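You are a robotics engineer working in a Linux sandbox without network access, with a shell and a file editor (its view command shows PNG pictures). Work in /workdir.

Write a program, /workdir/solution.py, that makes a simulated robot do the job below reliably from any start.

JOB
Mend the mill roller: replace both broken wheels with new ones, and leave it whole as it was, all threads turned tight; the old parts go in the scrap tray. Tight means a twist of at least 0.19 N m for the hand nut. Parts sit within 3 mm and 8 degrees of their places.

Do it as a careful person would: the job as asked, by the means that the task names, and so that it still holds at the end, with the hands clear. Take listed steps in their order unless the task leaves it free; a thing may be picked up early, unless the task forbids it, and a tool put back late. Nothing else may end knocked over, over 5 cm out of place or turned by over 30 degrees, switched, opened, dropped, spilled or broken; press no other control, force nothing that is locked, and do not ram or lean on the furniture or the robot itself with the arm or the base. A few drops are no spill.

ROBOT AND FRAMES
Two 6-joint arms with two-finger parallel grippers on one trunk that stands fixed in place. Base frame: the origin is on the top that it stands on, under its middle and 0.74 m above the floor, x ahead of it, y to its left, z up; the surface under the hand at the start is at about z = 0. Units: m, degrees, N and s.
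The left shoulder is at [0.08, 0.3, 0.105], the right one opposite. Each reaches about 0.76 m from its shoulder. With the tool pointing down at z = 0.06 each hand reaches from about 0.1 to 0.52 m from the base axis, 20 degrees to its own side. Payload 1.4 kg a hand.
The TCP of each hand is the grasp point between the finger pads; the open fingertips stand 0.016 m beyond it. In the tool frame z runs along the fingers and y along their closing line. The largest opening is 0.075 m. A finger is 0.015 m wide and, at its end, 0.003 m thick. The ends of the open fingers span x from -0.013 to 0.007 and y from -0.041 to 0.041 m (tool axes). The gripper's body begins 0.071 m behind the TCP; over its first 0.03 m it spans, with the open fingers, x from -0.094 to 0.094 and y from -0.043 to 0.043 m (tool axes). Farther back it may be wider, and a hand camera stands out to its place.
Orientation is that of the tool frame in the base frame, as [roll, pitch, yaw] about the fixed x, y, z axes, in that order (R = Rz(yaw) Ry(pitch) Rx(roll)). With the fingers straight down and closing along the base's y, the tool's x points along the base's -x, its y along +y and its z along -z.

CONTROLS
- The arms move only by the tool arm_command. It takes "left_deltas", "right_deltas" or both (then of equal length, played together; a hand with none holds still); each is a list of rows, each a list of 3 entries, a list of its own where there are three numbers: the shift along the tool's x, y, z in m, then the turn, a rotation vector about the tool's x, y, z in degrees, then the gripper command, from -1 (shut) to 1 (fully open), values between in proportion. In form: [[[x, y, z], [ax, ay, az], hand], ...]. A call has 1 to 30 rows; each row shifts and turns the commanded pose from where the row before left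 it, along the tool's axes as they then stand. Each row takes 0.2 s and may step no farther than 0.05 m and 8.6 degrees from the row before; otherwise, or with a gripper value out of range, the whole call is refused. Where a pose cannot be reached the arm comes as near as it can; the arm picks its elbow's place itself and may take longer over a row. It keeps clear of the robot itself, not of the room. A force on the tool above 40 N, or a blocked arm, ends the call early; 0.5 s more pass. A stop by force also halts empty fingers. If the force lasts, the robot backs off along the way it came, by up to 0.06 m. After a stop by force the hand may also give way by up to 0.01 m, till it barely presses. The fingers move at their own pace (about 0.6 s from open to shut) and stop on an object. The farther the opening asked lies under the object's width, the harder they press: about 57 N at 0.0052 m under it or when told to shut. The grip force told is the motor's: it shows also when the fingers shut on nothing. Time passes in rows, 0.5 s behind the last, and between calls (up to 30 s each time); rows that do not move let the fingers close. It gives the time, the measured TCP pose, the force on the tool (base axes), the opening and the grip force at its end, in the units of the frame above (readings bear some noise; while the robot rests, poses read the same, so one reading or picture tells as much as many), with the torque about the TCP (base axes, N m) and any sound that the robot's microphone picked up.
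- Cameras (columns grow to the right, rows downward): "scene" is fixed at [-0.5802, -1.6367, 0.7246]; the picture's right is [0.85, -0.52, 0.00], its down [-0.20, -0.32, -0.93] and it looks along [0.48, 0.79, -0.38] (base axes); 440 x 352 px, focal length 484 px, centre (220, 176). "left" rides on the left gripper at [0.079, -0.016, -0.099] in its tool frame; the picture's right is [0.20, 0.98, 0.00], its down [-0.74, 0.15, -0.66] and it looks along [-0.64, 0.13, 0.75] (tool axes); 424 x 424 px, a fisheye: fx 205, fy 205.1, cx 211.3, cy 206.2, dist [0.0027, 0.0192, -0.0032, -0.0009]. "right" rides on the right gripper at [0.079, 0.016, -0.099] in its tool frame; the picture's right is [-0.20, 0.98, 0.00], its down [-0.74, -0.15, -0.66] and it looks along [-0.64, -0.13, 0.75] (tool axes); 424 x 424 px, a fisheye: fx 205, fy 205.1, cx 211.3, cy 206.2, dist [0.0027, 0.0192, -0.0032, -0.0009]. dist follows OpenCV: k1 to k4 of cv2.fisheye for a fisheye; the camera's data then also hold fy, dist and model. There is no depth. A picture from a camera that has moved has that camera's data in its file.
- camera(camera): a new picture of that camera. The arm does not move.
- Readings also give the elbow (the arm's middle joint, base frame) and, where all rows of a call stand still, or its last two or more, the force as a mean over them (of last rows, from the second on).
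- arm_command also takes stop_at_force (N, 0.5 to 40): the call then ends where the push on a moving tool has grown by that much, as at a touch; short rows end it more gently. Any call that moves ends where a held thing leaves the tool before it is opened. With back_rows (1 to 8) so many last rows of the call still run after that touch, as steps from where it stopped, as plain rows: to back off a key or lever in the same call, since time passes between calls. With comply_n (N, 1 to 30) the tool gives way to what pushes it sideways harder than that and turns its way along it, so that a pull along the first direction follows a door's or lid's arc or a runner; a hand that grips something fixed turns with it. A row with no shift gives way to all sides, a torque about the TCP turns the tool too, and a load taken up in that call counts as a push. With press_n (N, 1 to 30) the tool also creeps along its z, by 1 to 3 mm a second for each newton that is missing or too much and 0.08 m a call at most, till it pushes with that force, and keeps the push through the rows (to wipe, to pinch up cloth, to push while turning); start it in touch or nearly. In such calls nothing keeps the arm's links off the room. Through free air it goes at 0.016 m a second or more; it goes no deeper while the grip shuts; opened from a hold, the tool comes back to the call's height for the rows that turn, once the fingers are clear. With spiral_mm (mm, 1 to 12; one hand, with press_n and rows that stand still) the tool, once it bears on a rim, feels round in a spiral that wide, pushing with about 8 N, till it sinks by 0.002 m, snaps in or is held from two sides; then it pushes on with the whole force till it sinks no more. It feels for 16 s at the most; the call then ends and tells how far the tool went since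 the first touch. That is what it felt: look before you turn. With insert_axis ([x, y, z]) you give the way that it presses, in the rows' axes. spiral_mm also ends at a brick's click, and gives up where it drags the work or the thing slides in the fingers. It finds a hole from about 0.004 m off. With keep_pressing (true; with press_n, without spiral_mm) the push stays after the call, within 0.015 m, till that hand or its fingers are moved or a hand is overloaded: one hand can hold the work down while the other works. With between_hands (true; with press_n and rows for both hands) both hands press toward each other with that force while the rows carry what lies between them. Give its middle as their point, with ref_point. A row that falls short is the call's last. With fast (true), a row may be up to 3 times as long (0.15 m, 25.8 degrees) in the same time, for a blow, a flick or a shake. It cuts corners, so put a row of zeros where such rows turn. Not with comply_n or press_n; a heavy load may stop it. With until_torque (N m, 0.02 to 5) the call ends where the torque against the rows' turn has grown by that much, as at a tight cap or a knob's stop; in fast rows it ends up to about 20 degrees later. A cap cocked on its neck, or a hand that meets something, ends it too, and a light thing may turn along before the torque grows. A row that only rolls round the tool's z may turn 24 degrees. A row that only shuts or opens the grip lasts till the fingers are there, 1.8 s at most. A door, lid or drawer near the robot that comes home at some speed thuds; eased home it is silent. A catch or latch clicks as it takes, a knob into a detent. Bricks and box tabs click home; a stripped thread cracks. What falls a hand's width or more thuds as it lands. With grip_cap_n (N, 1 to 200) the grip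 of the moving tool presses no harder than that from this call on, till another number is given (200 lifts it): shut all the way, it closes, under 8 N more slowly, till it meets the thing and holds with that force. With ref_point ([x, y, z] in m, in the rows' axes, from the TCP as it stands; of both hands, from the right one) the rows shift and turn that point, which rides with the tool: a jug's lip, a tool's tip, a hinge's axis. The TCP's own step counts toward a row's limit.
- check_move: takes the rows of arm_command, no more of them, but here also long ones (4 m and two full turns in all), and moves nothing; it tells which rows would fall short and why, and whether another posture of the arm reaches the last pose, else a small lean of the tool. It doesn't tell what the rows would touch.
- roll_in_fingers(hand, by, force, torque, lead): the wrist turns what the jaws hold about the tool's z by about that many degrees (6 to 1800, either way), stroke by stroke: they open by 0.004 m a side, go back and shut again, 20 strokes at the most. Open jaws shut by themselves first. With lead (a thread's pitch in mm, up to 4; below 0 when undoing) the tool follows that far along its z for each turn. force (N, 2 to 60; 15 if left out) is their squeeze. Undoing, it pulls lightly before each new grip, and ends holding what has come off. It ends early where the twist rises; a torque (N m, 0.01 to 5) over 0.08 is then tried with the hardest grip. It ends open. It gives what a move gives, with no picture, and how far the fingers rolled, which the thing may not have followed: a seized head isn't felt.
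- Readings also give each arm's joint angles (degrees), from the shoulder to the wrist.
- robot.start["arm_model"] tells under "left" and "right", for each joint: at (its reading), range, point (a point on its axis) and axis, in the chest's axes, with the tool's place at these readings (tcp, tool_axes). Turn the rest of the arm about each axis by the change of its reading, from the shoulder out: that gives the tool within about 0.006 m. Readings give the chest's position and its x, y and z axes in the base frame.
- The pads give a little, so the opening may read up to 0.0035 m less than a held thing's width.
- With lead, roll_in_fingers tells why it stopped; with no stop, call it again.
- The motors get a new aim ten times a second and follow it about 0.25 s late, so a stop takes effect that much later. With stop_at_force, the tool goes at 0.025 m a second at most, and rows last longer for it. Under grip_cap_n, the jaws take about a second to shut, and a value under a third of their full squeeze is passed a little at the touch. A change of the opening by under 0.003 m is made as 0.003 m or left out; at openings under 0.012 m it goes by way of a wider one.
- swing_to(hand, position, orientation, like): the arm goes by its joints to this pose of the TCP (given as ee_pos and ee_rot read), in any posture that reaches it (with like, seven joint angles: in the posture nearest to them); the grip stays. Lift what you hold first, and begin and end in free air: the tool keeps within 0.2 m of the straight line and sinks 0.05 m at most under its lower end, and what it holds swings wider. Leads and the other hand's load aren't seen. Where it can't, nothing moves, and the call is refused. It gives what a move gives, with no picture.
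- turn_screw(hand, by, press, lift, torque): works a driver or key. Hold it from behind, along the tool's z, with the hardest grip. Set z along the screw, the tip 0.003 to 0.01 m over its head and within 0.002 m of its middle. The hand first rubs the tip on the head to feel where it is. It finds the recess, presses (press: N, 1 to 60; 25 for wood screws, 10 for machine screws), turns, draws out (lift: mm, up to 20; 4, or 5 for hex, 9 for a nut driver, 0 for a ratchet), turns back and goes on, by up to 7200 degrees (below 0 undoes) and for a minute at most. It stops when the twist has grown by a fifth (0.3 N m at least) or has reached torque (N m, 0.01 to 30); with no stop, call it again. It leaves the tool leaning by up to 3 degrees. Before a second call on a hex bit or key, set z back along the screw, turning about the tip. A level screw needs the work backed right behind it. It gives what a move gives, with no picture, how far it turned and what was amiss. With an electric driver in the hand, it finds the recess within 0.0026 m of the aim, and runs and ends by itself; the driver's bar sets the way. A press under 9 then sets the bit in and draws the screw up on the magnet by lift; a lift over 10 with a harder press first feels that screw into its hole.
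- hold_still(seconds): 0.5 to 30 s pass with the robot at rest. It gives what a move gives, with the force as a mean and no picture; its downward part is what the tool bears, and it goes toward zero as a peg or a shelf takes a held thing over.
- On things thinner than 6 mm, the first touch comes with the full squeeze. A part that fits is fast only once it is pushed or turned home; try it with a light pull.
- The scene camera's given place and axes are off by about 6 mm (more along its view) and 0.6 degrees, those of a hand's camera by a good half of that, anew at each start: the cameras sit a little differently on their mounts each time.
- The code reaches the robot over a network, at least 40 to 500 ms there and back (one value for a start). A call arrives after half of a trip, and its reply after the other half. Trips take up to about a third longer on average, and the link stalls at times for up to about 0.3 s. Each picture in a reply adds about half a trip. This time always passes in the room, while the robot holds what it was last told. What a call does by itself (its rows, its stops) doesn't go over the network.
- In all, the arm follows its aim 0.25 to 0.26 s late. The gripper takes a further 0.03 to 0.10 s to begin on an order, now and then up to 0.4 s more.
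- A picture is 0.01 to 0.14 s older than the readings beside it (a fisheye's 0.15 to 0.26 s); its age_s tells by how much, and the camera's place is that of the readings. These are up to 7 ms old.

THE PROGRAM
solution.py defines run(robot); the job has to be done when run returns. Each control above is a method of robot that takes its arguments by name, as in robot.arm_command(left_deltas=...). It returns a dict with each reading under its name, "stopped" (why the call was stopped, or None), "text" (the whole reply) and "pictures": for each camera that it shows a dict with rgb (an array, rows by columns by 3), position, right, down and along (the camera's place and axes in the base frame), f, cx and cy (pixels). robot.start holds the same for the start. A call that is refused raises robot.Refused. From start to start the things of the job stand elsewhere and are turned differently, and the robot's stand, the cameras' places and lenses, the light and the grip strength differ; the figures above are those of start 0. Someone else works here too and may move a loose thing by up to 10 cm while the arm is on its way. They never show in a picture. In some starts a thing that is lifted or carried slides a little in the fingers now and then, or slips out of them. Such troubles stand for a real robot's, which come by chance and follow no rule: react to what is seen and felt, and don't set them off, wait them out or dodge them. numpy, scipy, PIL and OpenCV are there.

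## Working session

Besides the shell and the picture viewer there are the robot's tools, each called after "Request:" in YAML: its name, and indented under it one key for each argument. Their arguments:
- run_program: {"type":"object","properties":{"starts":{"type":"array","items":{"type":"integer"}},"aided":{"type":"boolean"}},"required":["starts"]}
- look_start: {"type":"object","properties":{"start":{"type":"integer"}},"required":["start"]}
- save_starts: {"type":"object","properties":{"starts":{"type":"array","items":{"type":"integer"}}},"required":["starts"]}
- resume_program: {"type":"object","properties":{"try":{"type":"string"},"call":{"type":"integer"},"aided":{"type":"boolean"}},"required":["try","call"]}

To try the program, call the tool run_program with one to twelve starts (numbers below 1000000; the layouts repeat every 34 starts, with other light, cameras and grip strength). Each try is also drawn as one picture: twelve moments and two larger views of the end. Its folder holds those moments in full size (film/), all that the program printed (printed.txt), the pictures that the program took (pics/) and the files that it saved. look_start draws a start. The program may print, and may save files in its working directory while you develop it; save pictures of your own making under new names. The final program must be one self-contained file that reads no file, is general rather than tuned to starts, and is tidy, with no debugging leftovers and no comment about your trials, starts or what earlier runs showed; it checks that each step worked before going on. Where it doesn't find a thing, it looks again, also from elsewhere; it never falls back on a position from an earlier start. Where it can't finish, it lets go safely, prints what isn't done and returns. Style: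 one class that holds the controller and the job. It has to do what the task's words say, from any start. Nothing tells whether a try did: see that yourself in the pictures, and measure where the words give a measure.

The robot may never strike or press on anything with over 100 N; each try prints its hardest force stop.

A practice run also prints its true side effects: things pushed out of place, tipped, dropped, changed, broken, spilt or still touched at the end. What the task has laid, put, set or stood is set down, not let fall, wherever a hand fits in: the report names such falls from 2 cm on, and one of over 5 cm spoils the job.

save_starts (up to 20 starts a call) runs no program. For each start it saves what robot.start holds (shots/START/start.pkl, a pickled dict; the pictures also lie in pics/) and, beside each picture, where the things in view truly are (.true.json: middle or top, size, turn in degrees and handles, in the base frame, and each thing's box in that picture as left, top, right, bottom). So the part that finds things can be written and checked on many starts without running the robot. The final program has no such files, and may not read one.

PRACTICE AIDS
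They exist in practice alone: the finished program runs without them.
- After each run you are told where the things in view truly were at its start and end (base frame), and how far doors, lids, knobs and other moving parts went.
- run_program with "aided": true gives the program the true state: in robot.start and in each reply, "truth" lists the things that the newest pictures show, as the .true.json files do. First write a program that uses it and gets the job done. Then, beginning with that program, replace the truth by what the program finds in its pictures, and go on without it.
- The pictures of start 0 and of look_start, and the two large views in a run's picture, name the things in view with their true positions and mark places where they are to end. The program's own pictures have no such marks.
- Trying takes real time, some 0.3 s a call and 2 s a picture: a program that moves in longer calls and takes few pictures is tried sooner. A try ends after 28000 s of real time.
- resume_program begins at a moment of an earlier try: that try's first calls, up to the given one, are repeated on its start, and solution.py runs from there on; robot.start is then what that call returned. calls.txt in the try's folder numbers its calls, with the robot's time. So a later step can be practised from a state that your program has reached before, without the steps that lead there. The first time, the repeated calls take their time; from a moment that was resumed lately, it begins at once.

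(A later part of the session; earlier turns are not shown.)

View /workdir/pics/ex.png

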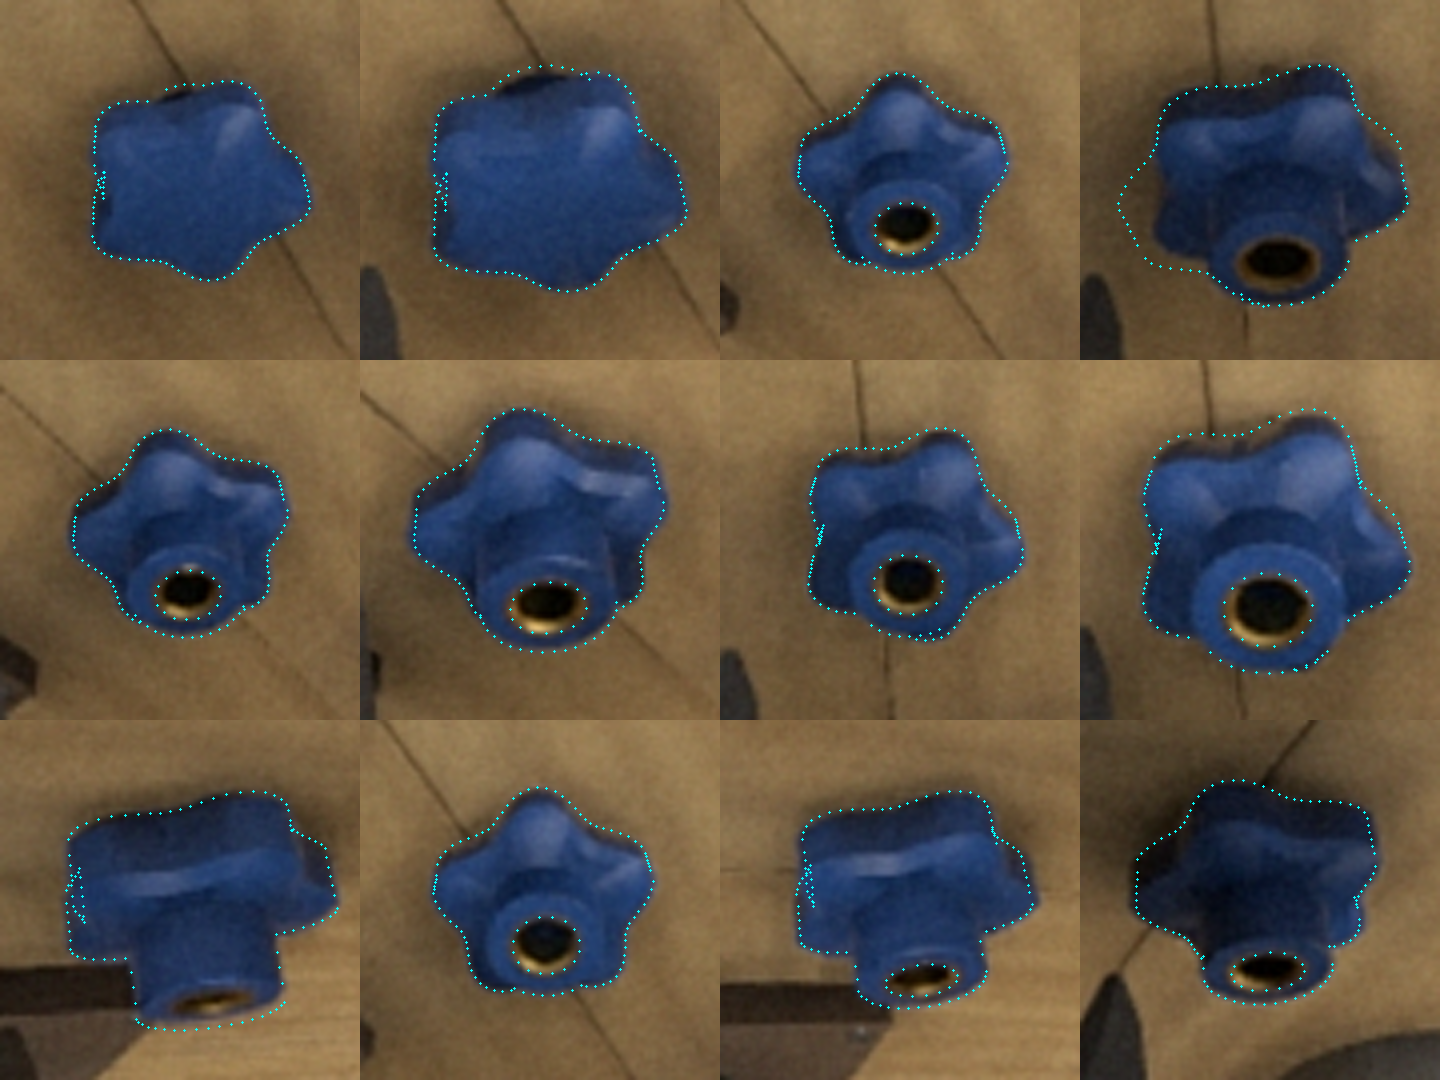

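```bash
cd /workdir && ls && wc -l src/*.py && cat mk.sh && cat src/a_geometry.py src/b_edges.py
```

```text
__pycache__
dev
mk.sh
pics
runs
shots
solution.py
src
src_v4
src_v5
start0
summ.py
  207 src/a_geometry.py
  202 src/b_edges.py
  164 src/c_models.py
   88 src/cc_colours.py
   67 src/cd_calibration.py
  142 src/d_space.py
  231 src/e_motion.py
  161 src/f_seeing.py
  439 src/g_job.py
 1701 total
#!/bin/bash
cd /workdir; cat src/*.py dev/harness.py "$@" > solution.py; python3 -m py_compile solution.py
"""Mend the mill roller: take it apart, scrap the two broken wheels, build it up with new ones.

The arms' readings are some millimetres and degrees off, so each arm is calibrated against what
its hand camera sees, and every grasp and insertion is aimed by fitting part outlines to pictures.
Lengths are in metres and angles in degrees; a pose is a pair (position, rotation matrix).
"""
import heapq
import itertools
import math
from functools import partial
from types import SimpleNamespace

import cv2
import numpy as np
from scipy import ndimage
from scipy.spatial.transform import Rotation

MM = 1e-3
UP = np.array([0.0, 0.0, 1.0])
STILL = (np.zeros(3), np.zeros(3))

# The robot.
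HANDS = ("left", "right")
INWARD = {"left": -1, "right": 1}
FOOT = {"left": np.array([0.06, 0.3, 0.0]), "right": np.array([0.06, -0.3, 0.0])}
SHOULDER = np.array([0.02, 0.0, 0.105])
UPPER_ARM = np.array([0.0, 0.0, 0.264])
FOREARM = np.array([0.245, 0.0, 0.06])
WRIST = np.array([0.0, 0.0, -0.074])
HAND = np.array([-0.044, 0.0, -0.1663])
HAND_WEIGHT = np.array([-0.044, 0.0, -0.075])
JOINT_YIELD = np.array([1.5, 2.9, 5.0, 20.0])
POINT_DOWN = np.diag([-1.0, 1.0, -1.0])
JOINT_MIN = np.array([-148.0, -88.0, 2.0, -88.0, 2.0, -118.0])
JOINT_MAX = np.array([173.0, 118.0, 175.0, 88.0, 178.0, 118.0])
FULL_GAP = 0.075
TIP = 0.016
FINGER = MM * np.array([[-56.3, 3.0, -40.0], [-6.4, 0.1, 16.0], [6.3, 0.5, 16.0],
                        [6.1, 3.2, 16.0], [6.2, 7.9, -11.0], [6.0, 24.9, -51.4]])
# An arm's errors: six joint zeros, the foot's shift (mm) and tilt, the camera's shift (mm) and turn,
# and how much more than JOINT_YIELD the four loaded joints give.
ERROR_SPREAD = np.r_[0.3, 1.5, 1.5, 2.5, 2.0, 3.0, 1, 1, 3, 1.0, 1.5, 4, 3, 5, [0.25] * 3, [0.25] * 4]
MOUNT = slice(11, 17)


# ---------------------------------------------------------------- poses and arm kinematics

def turn(vector):
    return Rotation.from_rotvec(vector, degrees=True).as_matrix()


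def turn_vector(rotation):
    return Rotation.from_matrix(rotation).as_rotvec(degrees=True)


def about_x(angle):
    c, s = math.cos(math.radians(angle)), math.sin(math.radians(angle))
    return np.array([[1, 0, 0], [0, c, -s], [0, s, c]])


def about_y(angle):
    c, s = math.cos(math.radians(angle)), math.sin(math.radians(angle))
    return np.array([[c, 0, s], [0, 1, 0], [-s, 0, c]])


def about_z(angle):
    c, s = math.cos(math.radians(angle)), math.sin(math.radians(angle))
    return np.array([[c, -s, 0], [s, c, 0], [0, 0, 1]])


def wrap(angle, period=360.0):
    return (angle + period / 2) % period - period / 2


def bearing(vector):
    return math.degrees(math.atan2(vector[1], vector[0]))


def compose(a, b):
    return a[0] + a[1] @ b[0], a[1] @ b[1]


def invert(a):
    return -a[1].T @ a[0], a[1].T


def shifted(pose, shift):
    return pose[0] + shift, pose[1]


def nudged(pose, x):
    """The pose moved by x[:3] (mm) and turned by x[3:], both along its own axes."""
    return compose(pose, (MM * x[:3], turn(x[3:])))


def level_pose(point, yaw=0.0, height=0.0):
    return np.array([point[0], point[1], height]), about_z(yaw)


def yaw_of(pose):
    return bearing(pose[1][:, 0])


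def levelled(pose, height=None):
    return level_pose(pose[0], yaw_of(pose), pose[0][2] if height is None else height)


def tilt_of(pose):
    return math.degrees(math.acos(np.clip(pose[1][2, 2], -1, 1)))


def heading_of(tool):
    return bearing(tool[1][:, 1]) - 90


def attitude(heading, lean):
    """Fingers down, leaning toward the heading; they close level and across it."""
    return about_z(heading) @ about_y(-lean) @ POINT_DOWN


def arm_chain(hand, q):
    """Shoulder, elbow, wrist and the tool's pose for six joint angles."""
    side = INWARD[hand]
    frame = about_z(side * q[0])
    shoulder = FOOT[hand] + frame @ SHOULDER
    elbow = shoulder + frame @ about_y(q[1]) @ UPPER_ARM
    wrist = elbow + frame @ about_y(q[1] + q[2] - 90) @ FOREARM
    frame = frame @ about_y(q[1] + q[2] + q[3] - 180)
    palm = frame @ about_x(-side * (q[4] - 90)) @ about_z(-side * q[5])
    return shoulder, elbow, wrist, (wrist + frame @ WRIST + palm @ HAND, palm @ POINT_DOWN)


def joint_angles(hand, pose):
    """The elbow-up joint angles for a tool pose, or None beyond the arm's length."""
    side = INWARD[hand]
    palm = pose[1] @ POINT_DOWN
    centre = pose[0] - palm @ HAND - FOOT[hand]
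    swing = bearing(centre)
    pitch, sway, roll = Rotation.from_matrix(about_z(-swing) @ palm).as_euler("YXZ", degrees=True)
    x, _, z = about_z(-swing) @ centre - about_y(pitch) @ WRIST - SHOULDER
    upper, fore = UPPER_ARM[2], np.linalg.norm(FOREARM)
    cosine = (x * x + z * z - upper ** 2 - fore ** 2) / (2 * upper * fore)
    if abs(cosine) > 1:
        return None
    bend = math.acos(cosine)
    lift = math.degrees(math.atan2(x, z) - math.atan2(fore * math.sin(bend), upper + fore * cosine))
    elbow = math.degrees(bend + math.atan2(FOREARM[2], FOREARM[0]))
    return np.array([side * swing, lift, elbow, pitch + 180 - lift - elbow, 90 - side * sway, -side * roll])


def joint_margin(q):
    """Degrees left to the nearest joint limit."""
    return -math.inf if q is None else min((q - JOINT_MIN).min(), (JOINT_MAX - q).min())


def foot_error(hand, error):
    tilt = about_x(error[9]) @ about_y(error[10])
    return FOOT[hand] - tilt @ FOOT[hand] + MM * error[6:9], tilt


def joint_errors(hand, q, error):
    """True minus read joint angles: the zeros are off, and the joints yield to the arm's weight."""
    shoulder, elbow, wrist, (tcp, axes) = arm_chain(hand, q)
    outward, sideways, _ = about_z(INWARD[hand] * q[0]).T
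    palm = tcp + axes @ HAND_WEIGHT
    loads = np.array([(palm + 0.6 * wrist + elbow - 2.6 * shoulder) @ outward,
                      (palm + 0.6 * wrist - 1.6 * elbow) @ outward,
                      (palm - wrist) @ outward, (palm - wrist) @ sideways * INWARD[hand]])
    return error[:6] + np.r_[0, JOINT_YIELD * (1 + error[17:21]) * loads, 0]


def true_tool(hand, q, error):
    return compose(foot_error(hand, error), arm_chain(hand, q + joint_errors(hand, q, error))[3])


def motor_angles(hand, pose, error):
    """The joint readings at which the tool truly has this pose, or None."""
    q = joint_angles(hand, compose(invert(foot_error(hand, error)), pose))
    return None if q is None else q - joint_errors(hand, q - joint_errors(hand, q, error), error)


def azimuth(hand, point):
    return bearing(point - FOOT[hand])


def sweep(hand, start, goal, stride):
    """The poses after start on the way to goal; azimuth, reach and attitude change evenly."""
    first, last = azimuth(hand, start[0]), azimuth(hand, goal[0])
    a, b = swung(start, FOOT[hand], -first), swung(goal, FOOT[hand], -last)
    spin = turn_vector(a[1].T @ b[1])
    length = math.hypot(np.linalg.norm(b[0] - a[0]), math.radians(last - first) * (max(a[0][0], b[0][0]) - FOOT[hand][0]))
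    angle = np.linalg.norm(a[1] @ spin + (last - first) * UP)
    count = max(1, math.ceil(max(length / stride, angle / 7.5)))
    return [swung((a[0] + share * (b[0] - a[0]), a[1] @ turn(share * spin)), FOOT[hand], first + share * (last - first))
            for share in np.arange(1, count + 1) / count]


def apart(a, b):
    """Distance and angle between two poses."""
    return np.linalg.norm(a[0] - b[0]), np.linalg.norm(turn_vector(a[1].T @ b[1]))


def swung(pose, centre, angle):
    """The pose turned about the vertical through centre."""
    return centre + about_z(angle) @ (pose[0] - centre), about_z(angle) @ pose[1]


# ---------------------------------------------------------------- pictures and edge fitting

def camera_pose(picture):
    axes = np.stack([picture["right"], picture["down"], picture["along"]], 1)
    return np.array(picture["position"]), Rotation.from_matrix(axes).as_matrix()


def true_mount(view, error):
    return nudged(view.mount, np.r_[view.mount[1].T @ error[11:14], error[14:17]])


def true_camera(view, error):
    return compose(true_tool(view.hand, view.q, error), true_mount(view, error))


def project(view, points):
    """Pixels of points given in the camera's axes."""
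    radius = np.hypot(points[..., 0], points[..., 1]) + 1e-12
    angle = np.minimum(np.arctan2(radius, points[..., 2]), 1.4)
    bent = angle * np.polyval([*view.dist[::-1], 1.0], angle * angle)
    return view.centre + view.focal * points[..., :2] * (bent / radius)[..., None]


def pixels(view, camera, points):
    return project(view, (points - camera[0]) @ camera[1])


def sight_lines(view, camera, uv):
    offset = (np.asarray(uv, float) - view.centre) / view.focal
    bent = np.linalg.norm(offset, axis=-1, keepdims=True) + 1e-12
    angle = bent
    for _ in range(8):
        angle = bent / np.polyval([*view.dist[::-1], 1.0], angle * angle)
    return np.concatenate([offset / bent * np.sin(angle), np.cos(angle)], -1) @ camera[1].T


def on_level(view, camera, uv, height):
    ray = sight_lines(view, camera, uv)
    return camera[0] + ray * ((height - camera[0][2]) / np.minimum(ray[..., 2:], -1e-6))


def all_pixels(view):
    return grid(np.arange(view.rgb.shape[0]), np.arange(view.rgb.shape[1]))[:, ::-1].reshape(*view.rgb.shape[:2], 2)


def lens_mask(view):
    uv = all_pixels(view)
    size = np.array(view.rgb.shape[1::-1])
    return (np.linalg.norm(uv - size / 2, axis=-1) < 0.525 * size[0]) & ((uv > 3) & (uv < size - 4)).all(-1)


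def open_mask(view, error):
    """The pixels that show the room and not the hand."""
    mount = true_mount(view, error)
    rays = sight_lines(view, mount, all_pixels(view)[::4, ::4])
    hand = np.kron(rays[..., 2] < -0.6 * rays[..., 0], np.ones((4, 4))).astype(np.uint8)
    corners = np.concatenate([FINGER, FINGER * [1, 0, 1], MM * np.array([[-75, 0, -60], [6, 27, -60]])])
    for side in (-1, 1):
        uv = pixels(view, mount, (corners + [0, view.gap / 2, 0]) * [1, side, 1])
        cv2.fillConvexPoly(hand, cv2.convexHull(np.rint(uv).astype(np.int32)), 1)
    return lens_mask(view) & (cv2.dilate(hand, np.ones((5, 5), np.uint8)) == 0)


def sample(image, uv):
    height, width = image.shape[:2]
    u, v = np.clip(uv[..., 0], 0, width - 1.001), np.clip(uv[..., 1], 0, height - 1.001)
    column, row = u.astype(int), v.astype(int)
    a, b = (u - column)[..., None], (v - row)[..., None]
    return ((image[row, column] * (1 - a) + image[row, column + 1] * a) * (1 - b)
            + (image[row + 1, column] * (1 - a) + image[row + 1, column + 1] * a) * b)


def within(mask, uv):
    column, row = np.rint(uv[..., 0]).astype(int), np.rint(uv[..., 1]).astype(int)
    inside = (column >= 0) & (row >= 0) & (column < mask.shape[1]) & (row < mask.shape[0])
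    return inside & mask[row * inside, column * inside]


def edges(points, tangents, contrast, keep=True, tag=""):
    """Edge samples. Outside is to the right of the tangent as the camera sees it; contrast is
    the colour change expected from inside to outside, or zeros for any change."""
    points = np.asarray(points, float)
    keep = np.broadcast_to(keep, len(points))
    return SimpleNamespace(points=points[keep], tangents=np.broadcast_to(tangents, points.shape)[keep],
                           contrast=np.broadcast_to(contrast, points.shape)[keep],
                           tags=np.full(keep.sum(), tag, object))


def joined(*groups):
    return SimpleNamespace(**{name: np.concatenate([getattr(group, name) for group in groups])
                              for name in ("points", "tangents", "contrast", "tags")})


def edge_pixels(view, camera, outline):
    """Where the edge samples lie in the picture, and their outward normals there."""
    uv = pixels(view, camera, outline.points)
    along = pixels(view, camera, outline.points + 1e-4 * outline.tangents) - uv
    along /= np.linalg.norm(along, axis=1, keepdims=True) + 1e-12
    return uv, along[:, ::-1] * [-1, 1]


def edge_strengths(view, uv, normals, contrast, steps):
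    """How strongly the colour changes as expected, at each step along each normal."""
    across = normals[:, ::-1] * [1, -1]
    spots = (uv[:, None, None] + steps[None, :, None, None] * normals[:, None, None]
             + np.array([-0.7, 0, 0.7])[None, None, :, None] * across[:, None, None])
    profile = sample(view.rgb, spots).mean(2)
    slope = 2 * ndimage.gaussian_filter1d(profile, 1.2, axis=1, order=1)
    signed = (slope * contrast[:, None]).sum(-1)
    strength = np.where(contrast.any(1)[:, None], signed, np.linalg.norm(slope, axis=-1))
    return strength / (profile.mean((1, 2))[:, None] + 20)


def match_edges(view, camera, outline, reach, usable):
    """Finds each edge sample in the picture, within reach pixels of where it is expected."""
    uv, normals = edge_pixels(view, camera, outline)
    shown = within(usable, uv)
    uv, normals = uv[shown], normals[shown]
    steps = np.arange(-reach - 2, reach + 2.01, 0.5)
    strength = edge_strengths(view, uv, normals, outline.contrast[shown], steps)
    score = strength * np.exp(-0.5 * (steps / reach) ** 2)
    score[:, :4] = score[:, -4:] = -1
    rows, best = np.arange(len(uv)), score.argmax(1)
    before, peak, after = strength[rows, best - 1], strength[rows, best], strength[rows, best + 1]
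    offset = 0.5 * (before - after) / np.minimum(before - 2 * peak + after, -1e-9)
    found = (np.abs(offset) <= 1) & (peak > 0.025)
    return SimpleNamespace(points=outline.points[shown], normals=normals, tags=outline.tags[shown],
                           uv=uv + (steps[best] + 0.5 * np.clip(offset, -1, 1))[:, None] * normals,
                           weights=found * np.clip(peak / 0.08, 0, 1))


def misfit(view, camera, match):
    return ((pixels(view, camera, match.points) - match.uv) * match.normals).sum(1)


def fit_edges(sights, x, spread, reaches, prior=None):
    """Adjusts x so that model outlines fall on the pictures' edges.

    A sight is (view, camera, outline, usable): camera(x) is the camera's pose in the model's
    frame, outline(eye) the edges seen from there, usable the pixels that may show them.
    """
    x, spread = np.array(x, float), np.asarray(spread, float)
    prior = x.copy() if prior is None else prior
    for reach in reaches:
        matches = [match_edges(view, camera(x), outline(camera(x)[0]), reach, usable)
                   for view, camera, outline, usable in sights]
        trust = np.concatenate([match.weights for match in matches])

        def misfits(y):
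            return np.concatenate([misfit(view, camera(y), match)
                                   for (view, camera, _, _), match in zip(sights, matches)])

        errors = misfits(x)
        slopes = np.stack([misfits(x + step) - errors for step in 0.01 * np.diag(spread)], 1) / 0.01
        step = np.zeros(len(x))
        for scale in (0.6 * reach, 0.4 * reach, 0.25 * reach, 0.2 * reach):
            weights = trust / (1 + ((errors + slopes @ step) / scale) ** 2) / 0.5 ** 2
            stiffness = slopes.T @ (weights[:, None] * slopes) + np.eye(len(x))
            step = -np.linalg.solve(stiffness, slopes.T @ (weights * errors) + (x - prior) / spread)
        x += step * spread
    errors = misfits(x)
    good = (np.abs(errors) < 0.7) & (trust > 0)
    tags = np.concatenate([match.tags for match in matches])
    return SimpleNamespace(x=x, good=int(good.sum()), share=good.sum() / max(len(good), 1),
                           shares={tag: good[tags == tag].mean() for tag in set(tags)},
                           spread=spread * np.sqrt(np.diag(np.linalg.inv(stiffness))), matches=matches)


def fit_pose(view, camera, outline, pose, spread, usable, reaches=(3, 2, 2)):
    """Refines the pose of one thing in one picture."""
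    fit = fit_edges([(view, lambda x: compose(invert(nudged(pose, x)), camera), outline, usable)],
                    np.zeros(6), spread, reaches)
    fit.pose = nudged(pose, fit.x)
    return fit


def search_pose(view, camera, outline, pose, shifts, turns, usable, blur=1.2):
    """Of all these turns about the thing's z and shifts, the pose whose outline fits best."""
    smooth = cv2.GaussianBlur(view.rgb.astype(np.float32), (0, 0), blur)
    level = smooth.mean(2, keepdims=True) + 20
    slopes = np.dstack([np.gradient(smooth, axis=1) / level, np.gradient(smooth, axis=0) / level])
    results = []
    for angle in turns:
        turned = pose[0], pose[1] @ about_z(angle)
        local = compose(invert(turned), camera)
        model = outline(local[0])
        normals = edge_pixels(view, local, model)[1]
        uv = pixels(view, local, model.points[None] + shifts[:, None])
        found = sample(slopes, uv)
        slope = found[..., :3] * normals[:, :1] + found[..., 3:] * normals[:, 1:]
        strength = np.where(model.contrast.any(1), (slope * model.contrast).sum(-1), np.linalg.norm(slope, axis=-1))
        scores = (np.clip(strength / 0.15, -1, 1) * within(usable, uv)).mean(1)
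        results.append((scores.max(), shifted(turned, turned[1] @ shifts[scores.argmax()])))
    return max(results, key=lambda result: result[0])[1]


def grid(*axes):
    return np.stack(np.meshgrid(*axes, indexing="ij"), -1).reshape(-1, len(axes))


def around(span, step):
    return step * np.arange(-round(span / step), round(span / step) + 1)
```

```bash
cd /workdir && cat src/c_models.py src/cc_colours.py
```

```text
# ---------------------------------------------------------------- outlines of the things

BRIGHTER = np.array([0.65, 0.6, 0.3])
LESS_GREEN = np.array([1.0, -0.7, 0.0])
LESS_BLUE = np.array([0.6, 0.2, -0.8])
LESS_PALE = np.array([0.1, -0.2, -0.95])
LESS_YELLOW = np.array([-0.3, -0.45, 0.85])
ANY_CHANGE = np.zeros(3)

PLATE = (0.07, 0.055, 0.012)
FLANGE = (0.036, 0.016)
BORE = 0.0167
NUT_SEAT = 0.1485
ROLLER_TOP = 0.176
SHAFT_TOP = 0.148
STUD_TOP = 0.158
PITCH = 0.0015
TRAY = (0.08, 0.06, 0.03)
TRAY_FLOOR = 0.004
HOPPER = (0.132, 0.143)
WHEEL = SimpleNamespace(height=0.017, disc=0.0073, hub=0.0158,
                        tooth=[(21.0, -19.9), (26.8, -7.1), (28.7, -0.6), (28.8, 5.5), (21.0, 9.3)])
SPACER = SimpleNamespace(height=0.0094, radius=0.0147)
GEAR = SimpleNamespace(height=0.0147, disc=0.0091, tooth=[(25.6, -4.5), (28.1, -1.4), (28.2, 2.7), (25.7, 6.0)])
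NUT = SimpleNamespace(mean_radius=0.0212, wave=0.00267, lobes=(0.0157, 0.0261), middle=0.021, stem=0.0118, insert=0.0066)


def ring(radius, count):
    angles = np.linspace(0, 2 * np.pi, count, endpoint=False)
    radial = np.stack([np.cos(angles), np.sin(angles), 0 * angles], 1)
    return radius * radial, np.cross(UP, radial)


def polyline(corners, counts, margin=0.1):
    """Points and tangents along the stretches between consecutive corners."""
    points, tangents = [], []
    for a, b, count in zip(corners[:-1], corners[1:], counts):
        shares = np.linspace(margin, 1 - margin, count) if count > 1 else np.full(count, 0.5)
        points.append(a + shares[:, None] * (b - a))
        tangents.append(np.tile((b - a) / np.linalg.norm(b - a), (count, 1)))
    return np.concatenate(points), np.concatenate(tangents)


def rectangle(half_x, half_y, count, margin=0.1):
    corners = np.array([[1, -1, 0], [1, 1, 0], [-1, 1, 0], [-1, -1, 0], [1, -1, 0]]) * [half_x, half_y, 0]
    return polyline(corners, [count] * 4, margin)


def facing(eye, points, tangents):
    """Whether the wall under a counter-clockwise contour is turned toward the eye."""
    return ((eye - points) * np.cross(tangents, UP)).sum(1) > 0


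def on_near_side(eye, points):
    return ((eye - points)[:, :2] * points[:, :2]).sum(1) > 0


def silhouette(eye, points, tangents, bottom, top):
    """The outline of an upright prism: its foot where it faces the eye, else its top."""
    return points + np.where(facing(eye, points, tangents), bottom, top)[:, None] * UP


def behind(eye, points, radius, bottom, top, centre=(0.0, 0.0)):
    """Whether an upright cylinder stands between the eye and each point."""
    start, way = points[:, :2] - centre, eye - points
    rise = np.where(np.abs(way[:, 2]) < 1e-6, 1e-6, way[:, 2])
    ends = np.sort(np.clip((np.array([[bottom], [top]]) - points[:, 2]) / rise, 0, 1), axis=0)
    nearest = np.clip(-(start * way[:, :2]).sum(1) / ((way[:, :2] ** 2).sum(1) + 1e-12), *ends)
    return (ends[1] > ends[0]) & (np.linalg.norm(start + nearest[:, None] * way[:, :2], axis=1) < radius)


def finger_outline(eye):
    groups = []
    for side in (-1, 1):
        points, tangents = polyline((FINGER + [0, FULL_GAP / 2, 0]) * [1, side, 1], (16, 2, 1, 7, 12))
        groups.append(edges(points, -side * tangents, BRIGHTER, points[:, 2] > -0.032 - (points[:, 0] > 0)))
    return joined(*groups)


def stand_outline(eye, pile_top=ROLLER_TOP):
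    """The base plate and the green flange on it."""
    points, tangents = rectangle(*PLATE[:2], 24, 0.04)
    points = silhouette(eye, points, tangents, 0, PLATE[2])
    plate = edges(points, tangents, BRIGHTER, ~behind(eye, points, 0.031, 0.02, pile_top), "plate")
    points, tangents = ring(FLANGE[0], 48)
    points = silhouette(eye, points, tangents, PLATE[2], FLANGE[1])
    return joined(plate, edges(points, tangents, LESS_GREEN, ~behind(eye, points, 0.031, 0.02, pile_top), "flange"))


def knob_contour():
    angles = np.linspace(0, 2 * np.pi, 80, endpoint=False)
    points = ring(1.0, 80)[0] * (NUT.mean_radius + NUT.wave * np.cos(5 * angles))[:, None]
    tangents = np.roll(points, -1, 0) - np.roll(points, 1, 0)
    return points, tangents / np.linalg.norm(tangents, axis=1, keepdims=True)


def nut_outline(eye):
    """The five-lobed knob, with its foot at the origin and a lobe along x."""
    points, tangents = knob_contour()
    return edges(silhouette(eye, points, tangents, *NUT.lobes), tangents, LESS_BLUE,
                 facing(eye, points, tangents) == on_near_side(eye, points), "nut")


def prism_outline(eye, points, tangents, ends, hiders):
    """The outline of a blue prism seen from any side, where no cylinder (radius, bottom, top) overlaps it."""
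    walls = facing(eye, points, tangents)
    lines = [(points + end * UP, tangents * np.sign(eye[2] - end), walls != (side * (eye[2] - end) > 0))
             for end, side in zip(ends, (-1, 1))]
    lines += [(points + height * UP, np.outer(2 * walls - 1, UP), walls != np.roll(walls, -1))
              for height in np.linspace(*ends, 7)[1:-1]]
    return joined(*(edges(spots, along, LESS_BLUE, keep & ~np.any([behind(eye, 2 * spots - eye, *hider) for hider in hiders], 0))
                    for spots, along, keep in lines))


def tilted_nut_outline(eye, tilt, height):
    """The nut tilted about y, with the middle of its knob at this height over the origin."""
    axes = about_y(tilt) @ about_z(180)
    foot = height * UP - NUT.middle * axes[:, 2]
    eye = (eye - foot) @ axes
    insert, along = ring(NUT.insert, 16)
    outline = joined(prism_outline(eye, *knob_contour(), NUT.lobes, [(NUT.stem, 0, NUT.middle), (0.018, *NUT.lobes)]),
                     prism_outline(eye, *ring(NUT.stem, 36), (0, NUT.lobes[0]), [(NUT.mean_radius, *NUT.lobes)]),
                     edges(insert, -along, -LESS_BLUE, eye[2] < -0.3 * np.linalg.norm(eye)))
    return edges(foot + outline.points @ axes.T, outline.tangents @ axes.T, outline.contrast)


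def toothed(tooth, count, samples):
    """The contour of count teeth, each given by its corners as (radius in mm, angle)."""
    corners = [about_z(angle + 360 * k / count)[:, 0] * radius * MM for k in range(count) for radius, angle in tooth]
    return polyline(np.array(corners + corners[:1]), samples * count, 0.25)


def bore_outline(height, contrast):
    points, tangents = rectangle(BORE / 2, BORE / 2, 7, 0.15)
    return edges(points + height * UP, -tangents, contrast)


def wheel_outline(eye, contrast=LESS_PALE):
    """The top faces of a crusher wheel; its shiny sides take the colour of the table."""
    points, tangents = toothed(WHEEL.tooth, 8, [2, 2, 1, 3, 3])
    points = points + WHEEL.disc * UP
    teeth = edges(points, tangents, contrast, ~behind(eye, points, WHEEL.hub + MM, 0, WHEEL.height))
    return joined(teeth, bore_outline(WHEEL.height, contrast))


def close_wheel_outline(eye):
    points, tangents = toothed(WHEEL.tooth, 8, [2, 2, 1, 3, 3])
    hub, along = ring(WHEEL.hub, 36)
    return joined(wheel_outline(eye, ANY_CHANGE),
                  edges(points, tangents, ANY_CHANGE, on_near_side(eye, points) & facing(eye, points, tangents)),
                  edges(hub + WHEEL.height * UP, along, ANY_CHANGE, ~facing(eye, hub, along)))


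def spacer_outline(eye, contrast=LESS_YELLOW):
    points, tangents = ring(SPACER.radius, 48)
    return joined(edges(silhouette(eye, points, tangents, 0, SPACER.height), tangents, contrast),
                  bore_outline(SPACER.height, contrast))


def gear_outline(eye, contrast=BRIGHTER):
    points, tangents = toothed(GEAR.tooth, 20, [1, 1, 1, 1])
    outer = facing(eye, points, tangents) == on_near_side(eye, points)
    return joined(edges(silhouette(eye, points, tangents, 0, GEAR.disc), tangents, contrast, outer),
                  bore_outline(GEAR.height, ANY_CHANGE))


# ---------------------------------------------------------------- colours and kinds of parts

def log_colours(view):
    """Per pixel the logarithms of red/green, blue/green and green."""
    rgb = cv2.GaussianBlur(view.rgb.astype(np.float32), (0, 0), 0.8) + 8
    return np.log(np.dstack([rgb[..., 0] / rgb[..., 1], rgb[..., 2] / rgb[..., 1], rgb[..., 1]]))


def wood_colour(views, error):
    """The colour of the table top, which fills most of what the camera sees steeply below it."""
    seen = np.concatenate([
        log_colours(view)[lens_mask(view) & (sight_lines(view, true_camera(view, error), all_pixels(view))[..., 2] < -0.7)]
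        for view in views])
    colour = np.array([0.2, -0.37])
    for tolerance in (0.35, 0.2, 0.1):
        near = np.linalg.norm(seen[:, :2] - colour, axis=1) < tolerance
        colour = np.median(seen[near, :2], axis=0) if near.any() else colour
    return colour


def tints(view, wood):
    """The picture's colours relative to the table top's."""
    tint = log_colours(view) - [*wood, 0]
    table = lens_mask(view) & (np.abs(tint[..., :2]) < 0.06).all(-1)
    return tint - [0, 0, np.median(tint[table, 2]) if table.any() else 5.0]


def is_table(tint):
    red, blue, bright = np.moveaxis(tint, -1, 0)
    return (blue < 0.11) & (red - blue - 0.2 * np.maximum(bright, -0.3) < 0.19) & (red > -0.25)


def is_blue(tint):
    return tint[..., 1] - tint[..., 0] > 0.85


def is_red(tint):
    return tint[..., 0] > 0.4


def is_silver(tint):
    return (tint[..., 1] > 0.13) & (tint[..., 0] < 0.03) & (tint[..., 2] > -0.55) & ~is_blue(tint)


def is_yellow(tint):
    return (tint[..., 1] < -0.3) & (tint[..., 0] < 0.1)


def is_black(tint):
    return (tint[..., 2] < -0.6) & (tint[..., 1] > 0.1) & (tint[..., 0] < 0.05) & ~is_blue(tint)


def is_rusty(tint):
    return (tint[..., 0] > 0.12) & (tint[..., 2] < -0.4) & (tint[..., 1] < 0.12)


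def new_kind(name, colour, outline, close_outline, radius, height, width, grip, teeth, period=90, on_ledge=False):
    """outline: on the table; close_outline: before any background; width: where it is held; grip: the
    fingertips' height above its foot; period: its symmetry; on_ledge: the fingertips rest on its disc."""
    return SimpleNamespace(**locals())


NEW_WHEEL = new_kind("new wheel", is_silver, wheel_outline, close_wheel_outline,
                     0.029, 0.017, 0.0305, WHEEL.disc, 8, on_ledge=True)
OLD_WHEEL = new_kind("broken wheel", is_rusty, partial(wheel_outline, contrast=BRIGHTER), close_wheel_outline,
                     0.029, 0.017, 0.0305, WHEEL.disc, 8, on_ledge=True)
RING = new_kind("spacer", is_yellow, spacer_outline, partial(spacer_outline, contrast=ANY_CHANGE),
                0.015, 0.0098, 0.0285, 0.003, 1)
DRIVE_GEAR = new_kind("gear", is_black, gear_outline, partial(gear_outline, contrast=ANY_CHANGE),
                      0.0285, 0.015, 0.0552, 0.0025, 20)
HAND_NUT = new_kind("hand nut", is_blue, nut_outline, nut_outline, 0.024, 0.0275, 0.0473, 0.003, 5, period=72)
# The parts that come off, from the top down, with the height of each one's seat.
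PILE = ((HAND_NUT, NUT_SEAT), (DRIVE_GEAR, 0.133), (RING, 0.123), (OLD_WHEEL, 0.1065), (RING, 0.0965), (OLD_WHEEL, 0.08))


def new_part(kind, seat):
    """pose: of its foot, if known; exact: whether that is more than a sighting; hold: its pose in the tool."""
    return SimpleNamespace(kind=kind, seat=seat, pose=None, exact=True, hold=None, last_place=None)


def grasp(kind, pose, heading, lean):
    """The tool pose that holds a part standing at this pose; the nut's widest place isn't its middle."""
    axes = attitude(heading, lean)
    ahead = 0.005 * math.cos(math.radians(5 * (heading - yaw_of(pose)))) - 0.002 if kind is HAND_NUT else 0.0
    tips = pose[0] + about_z(heading) @ [ahead, 0, kind.grip + FINGER[2, 0] * abs(math.sin(math.radians(lean)))]
    return tips - TIP * axes[:, 2], axes
```

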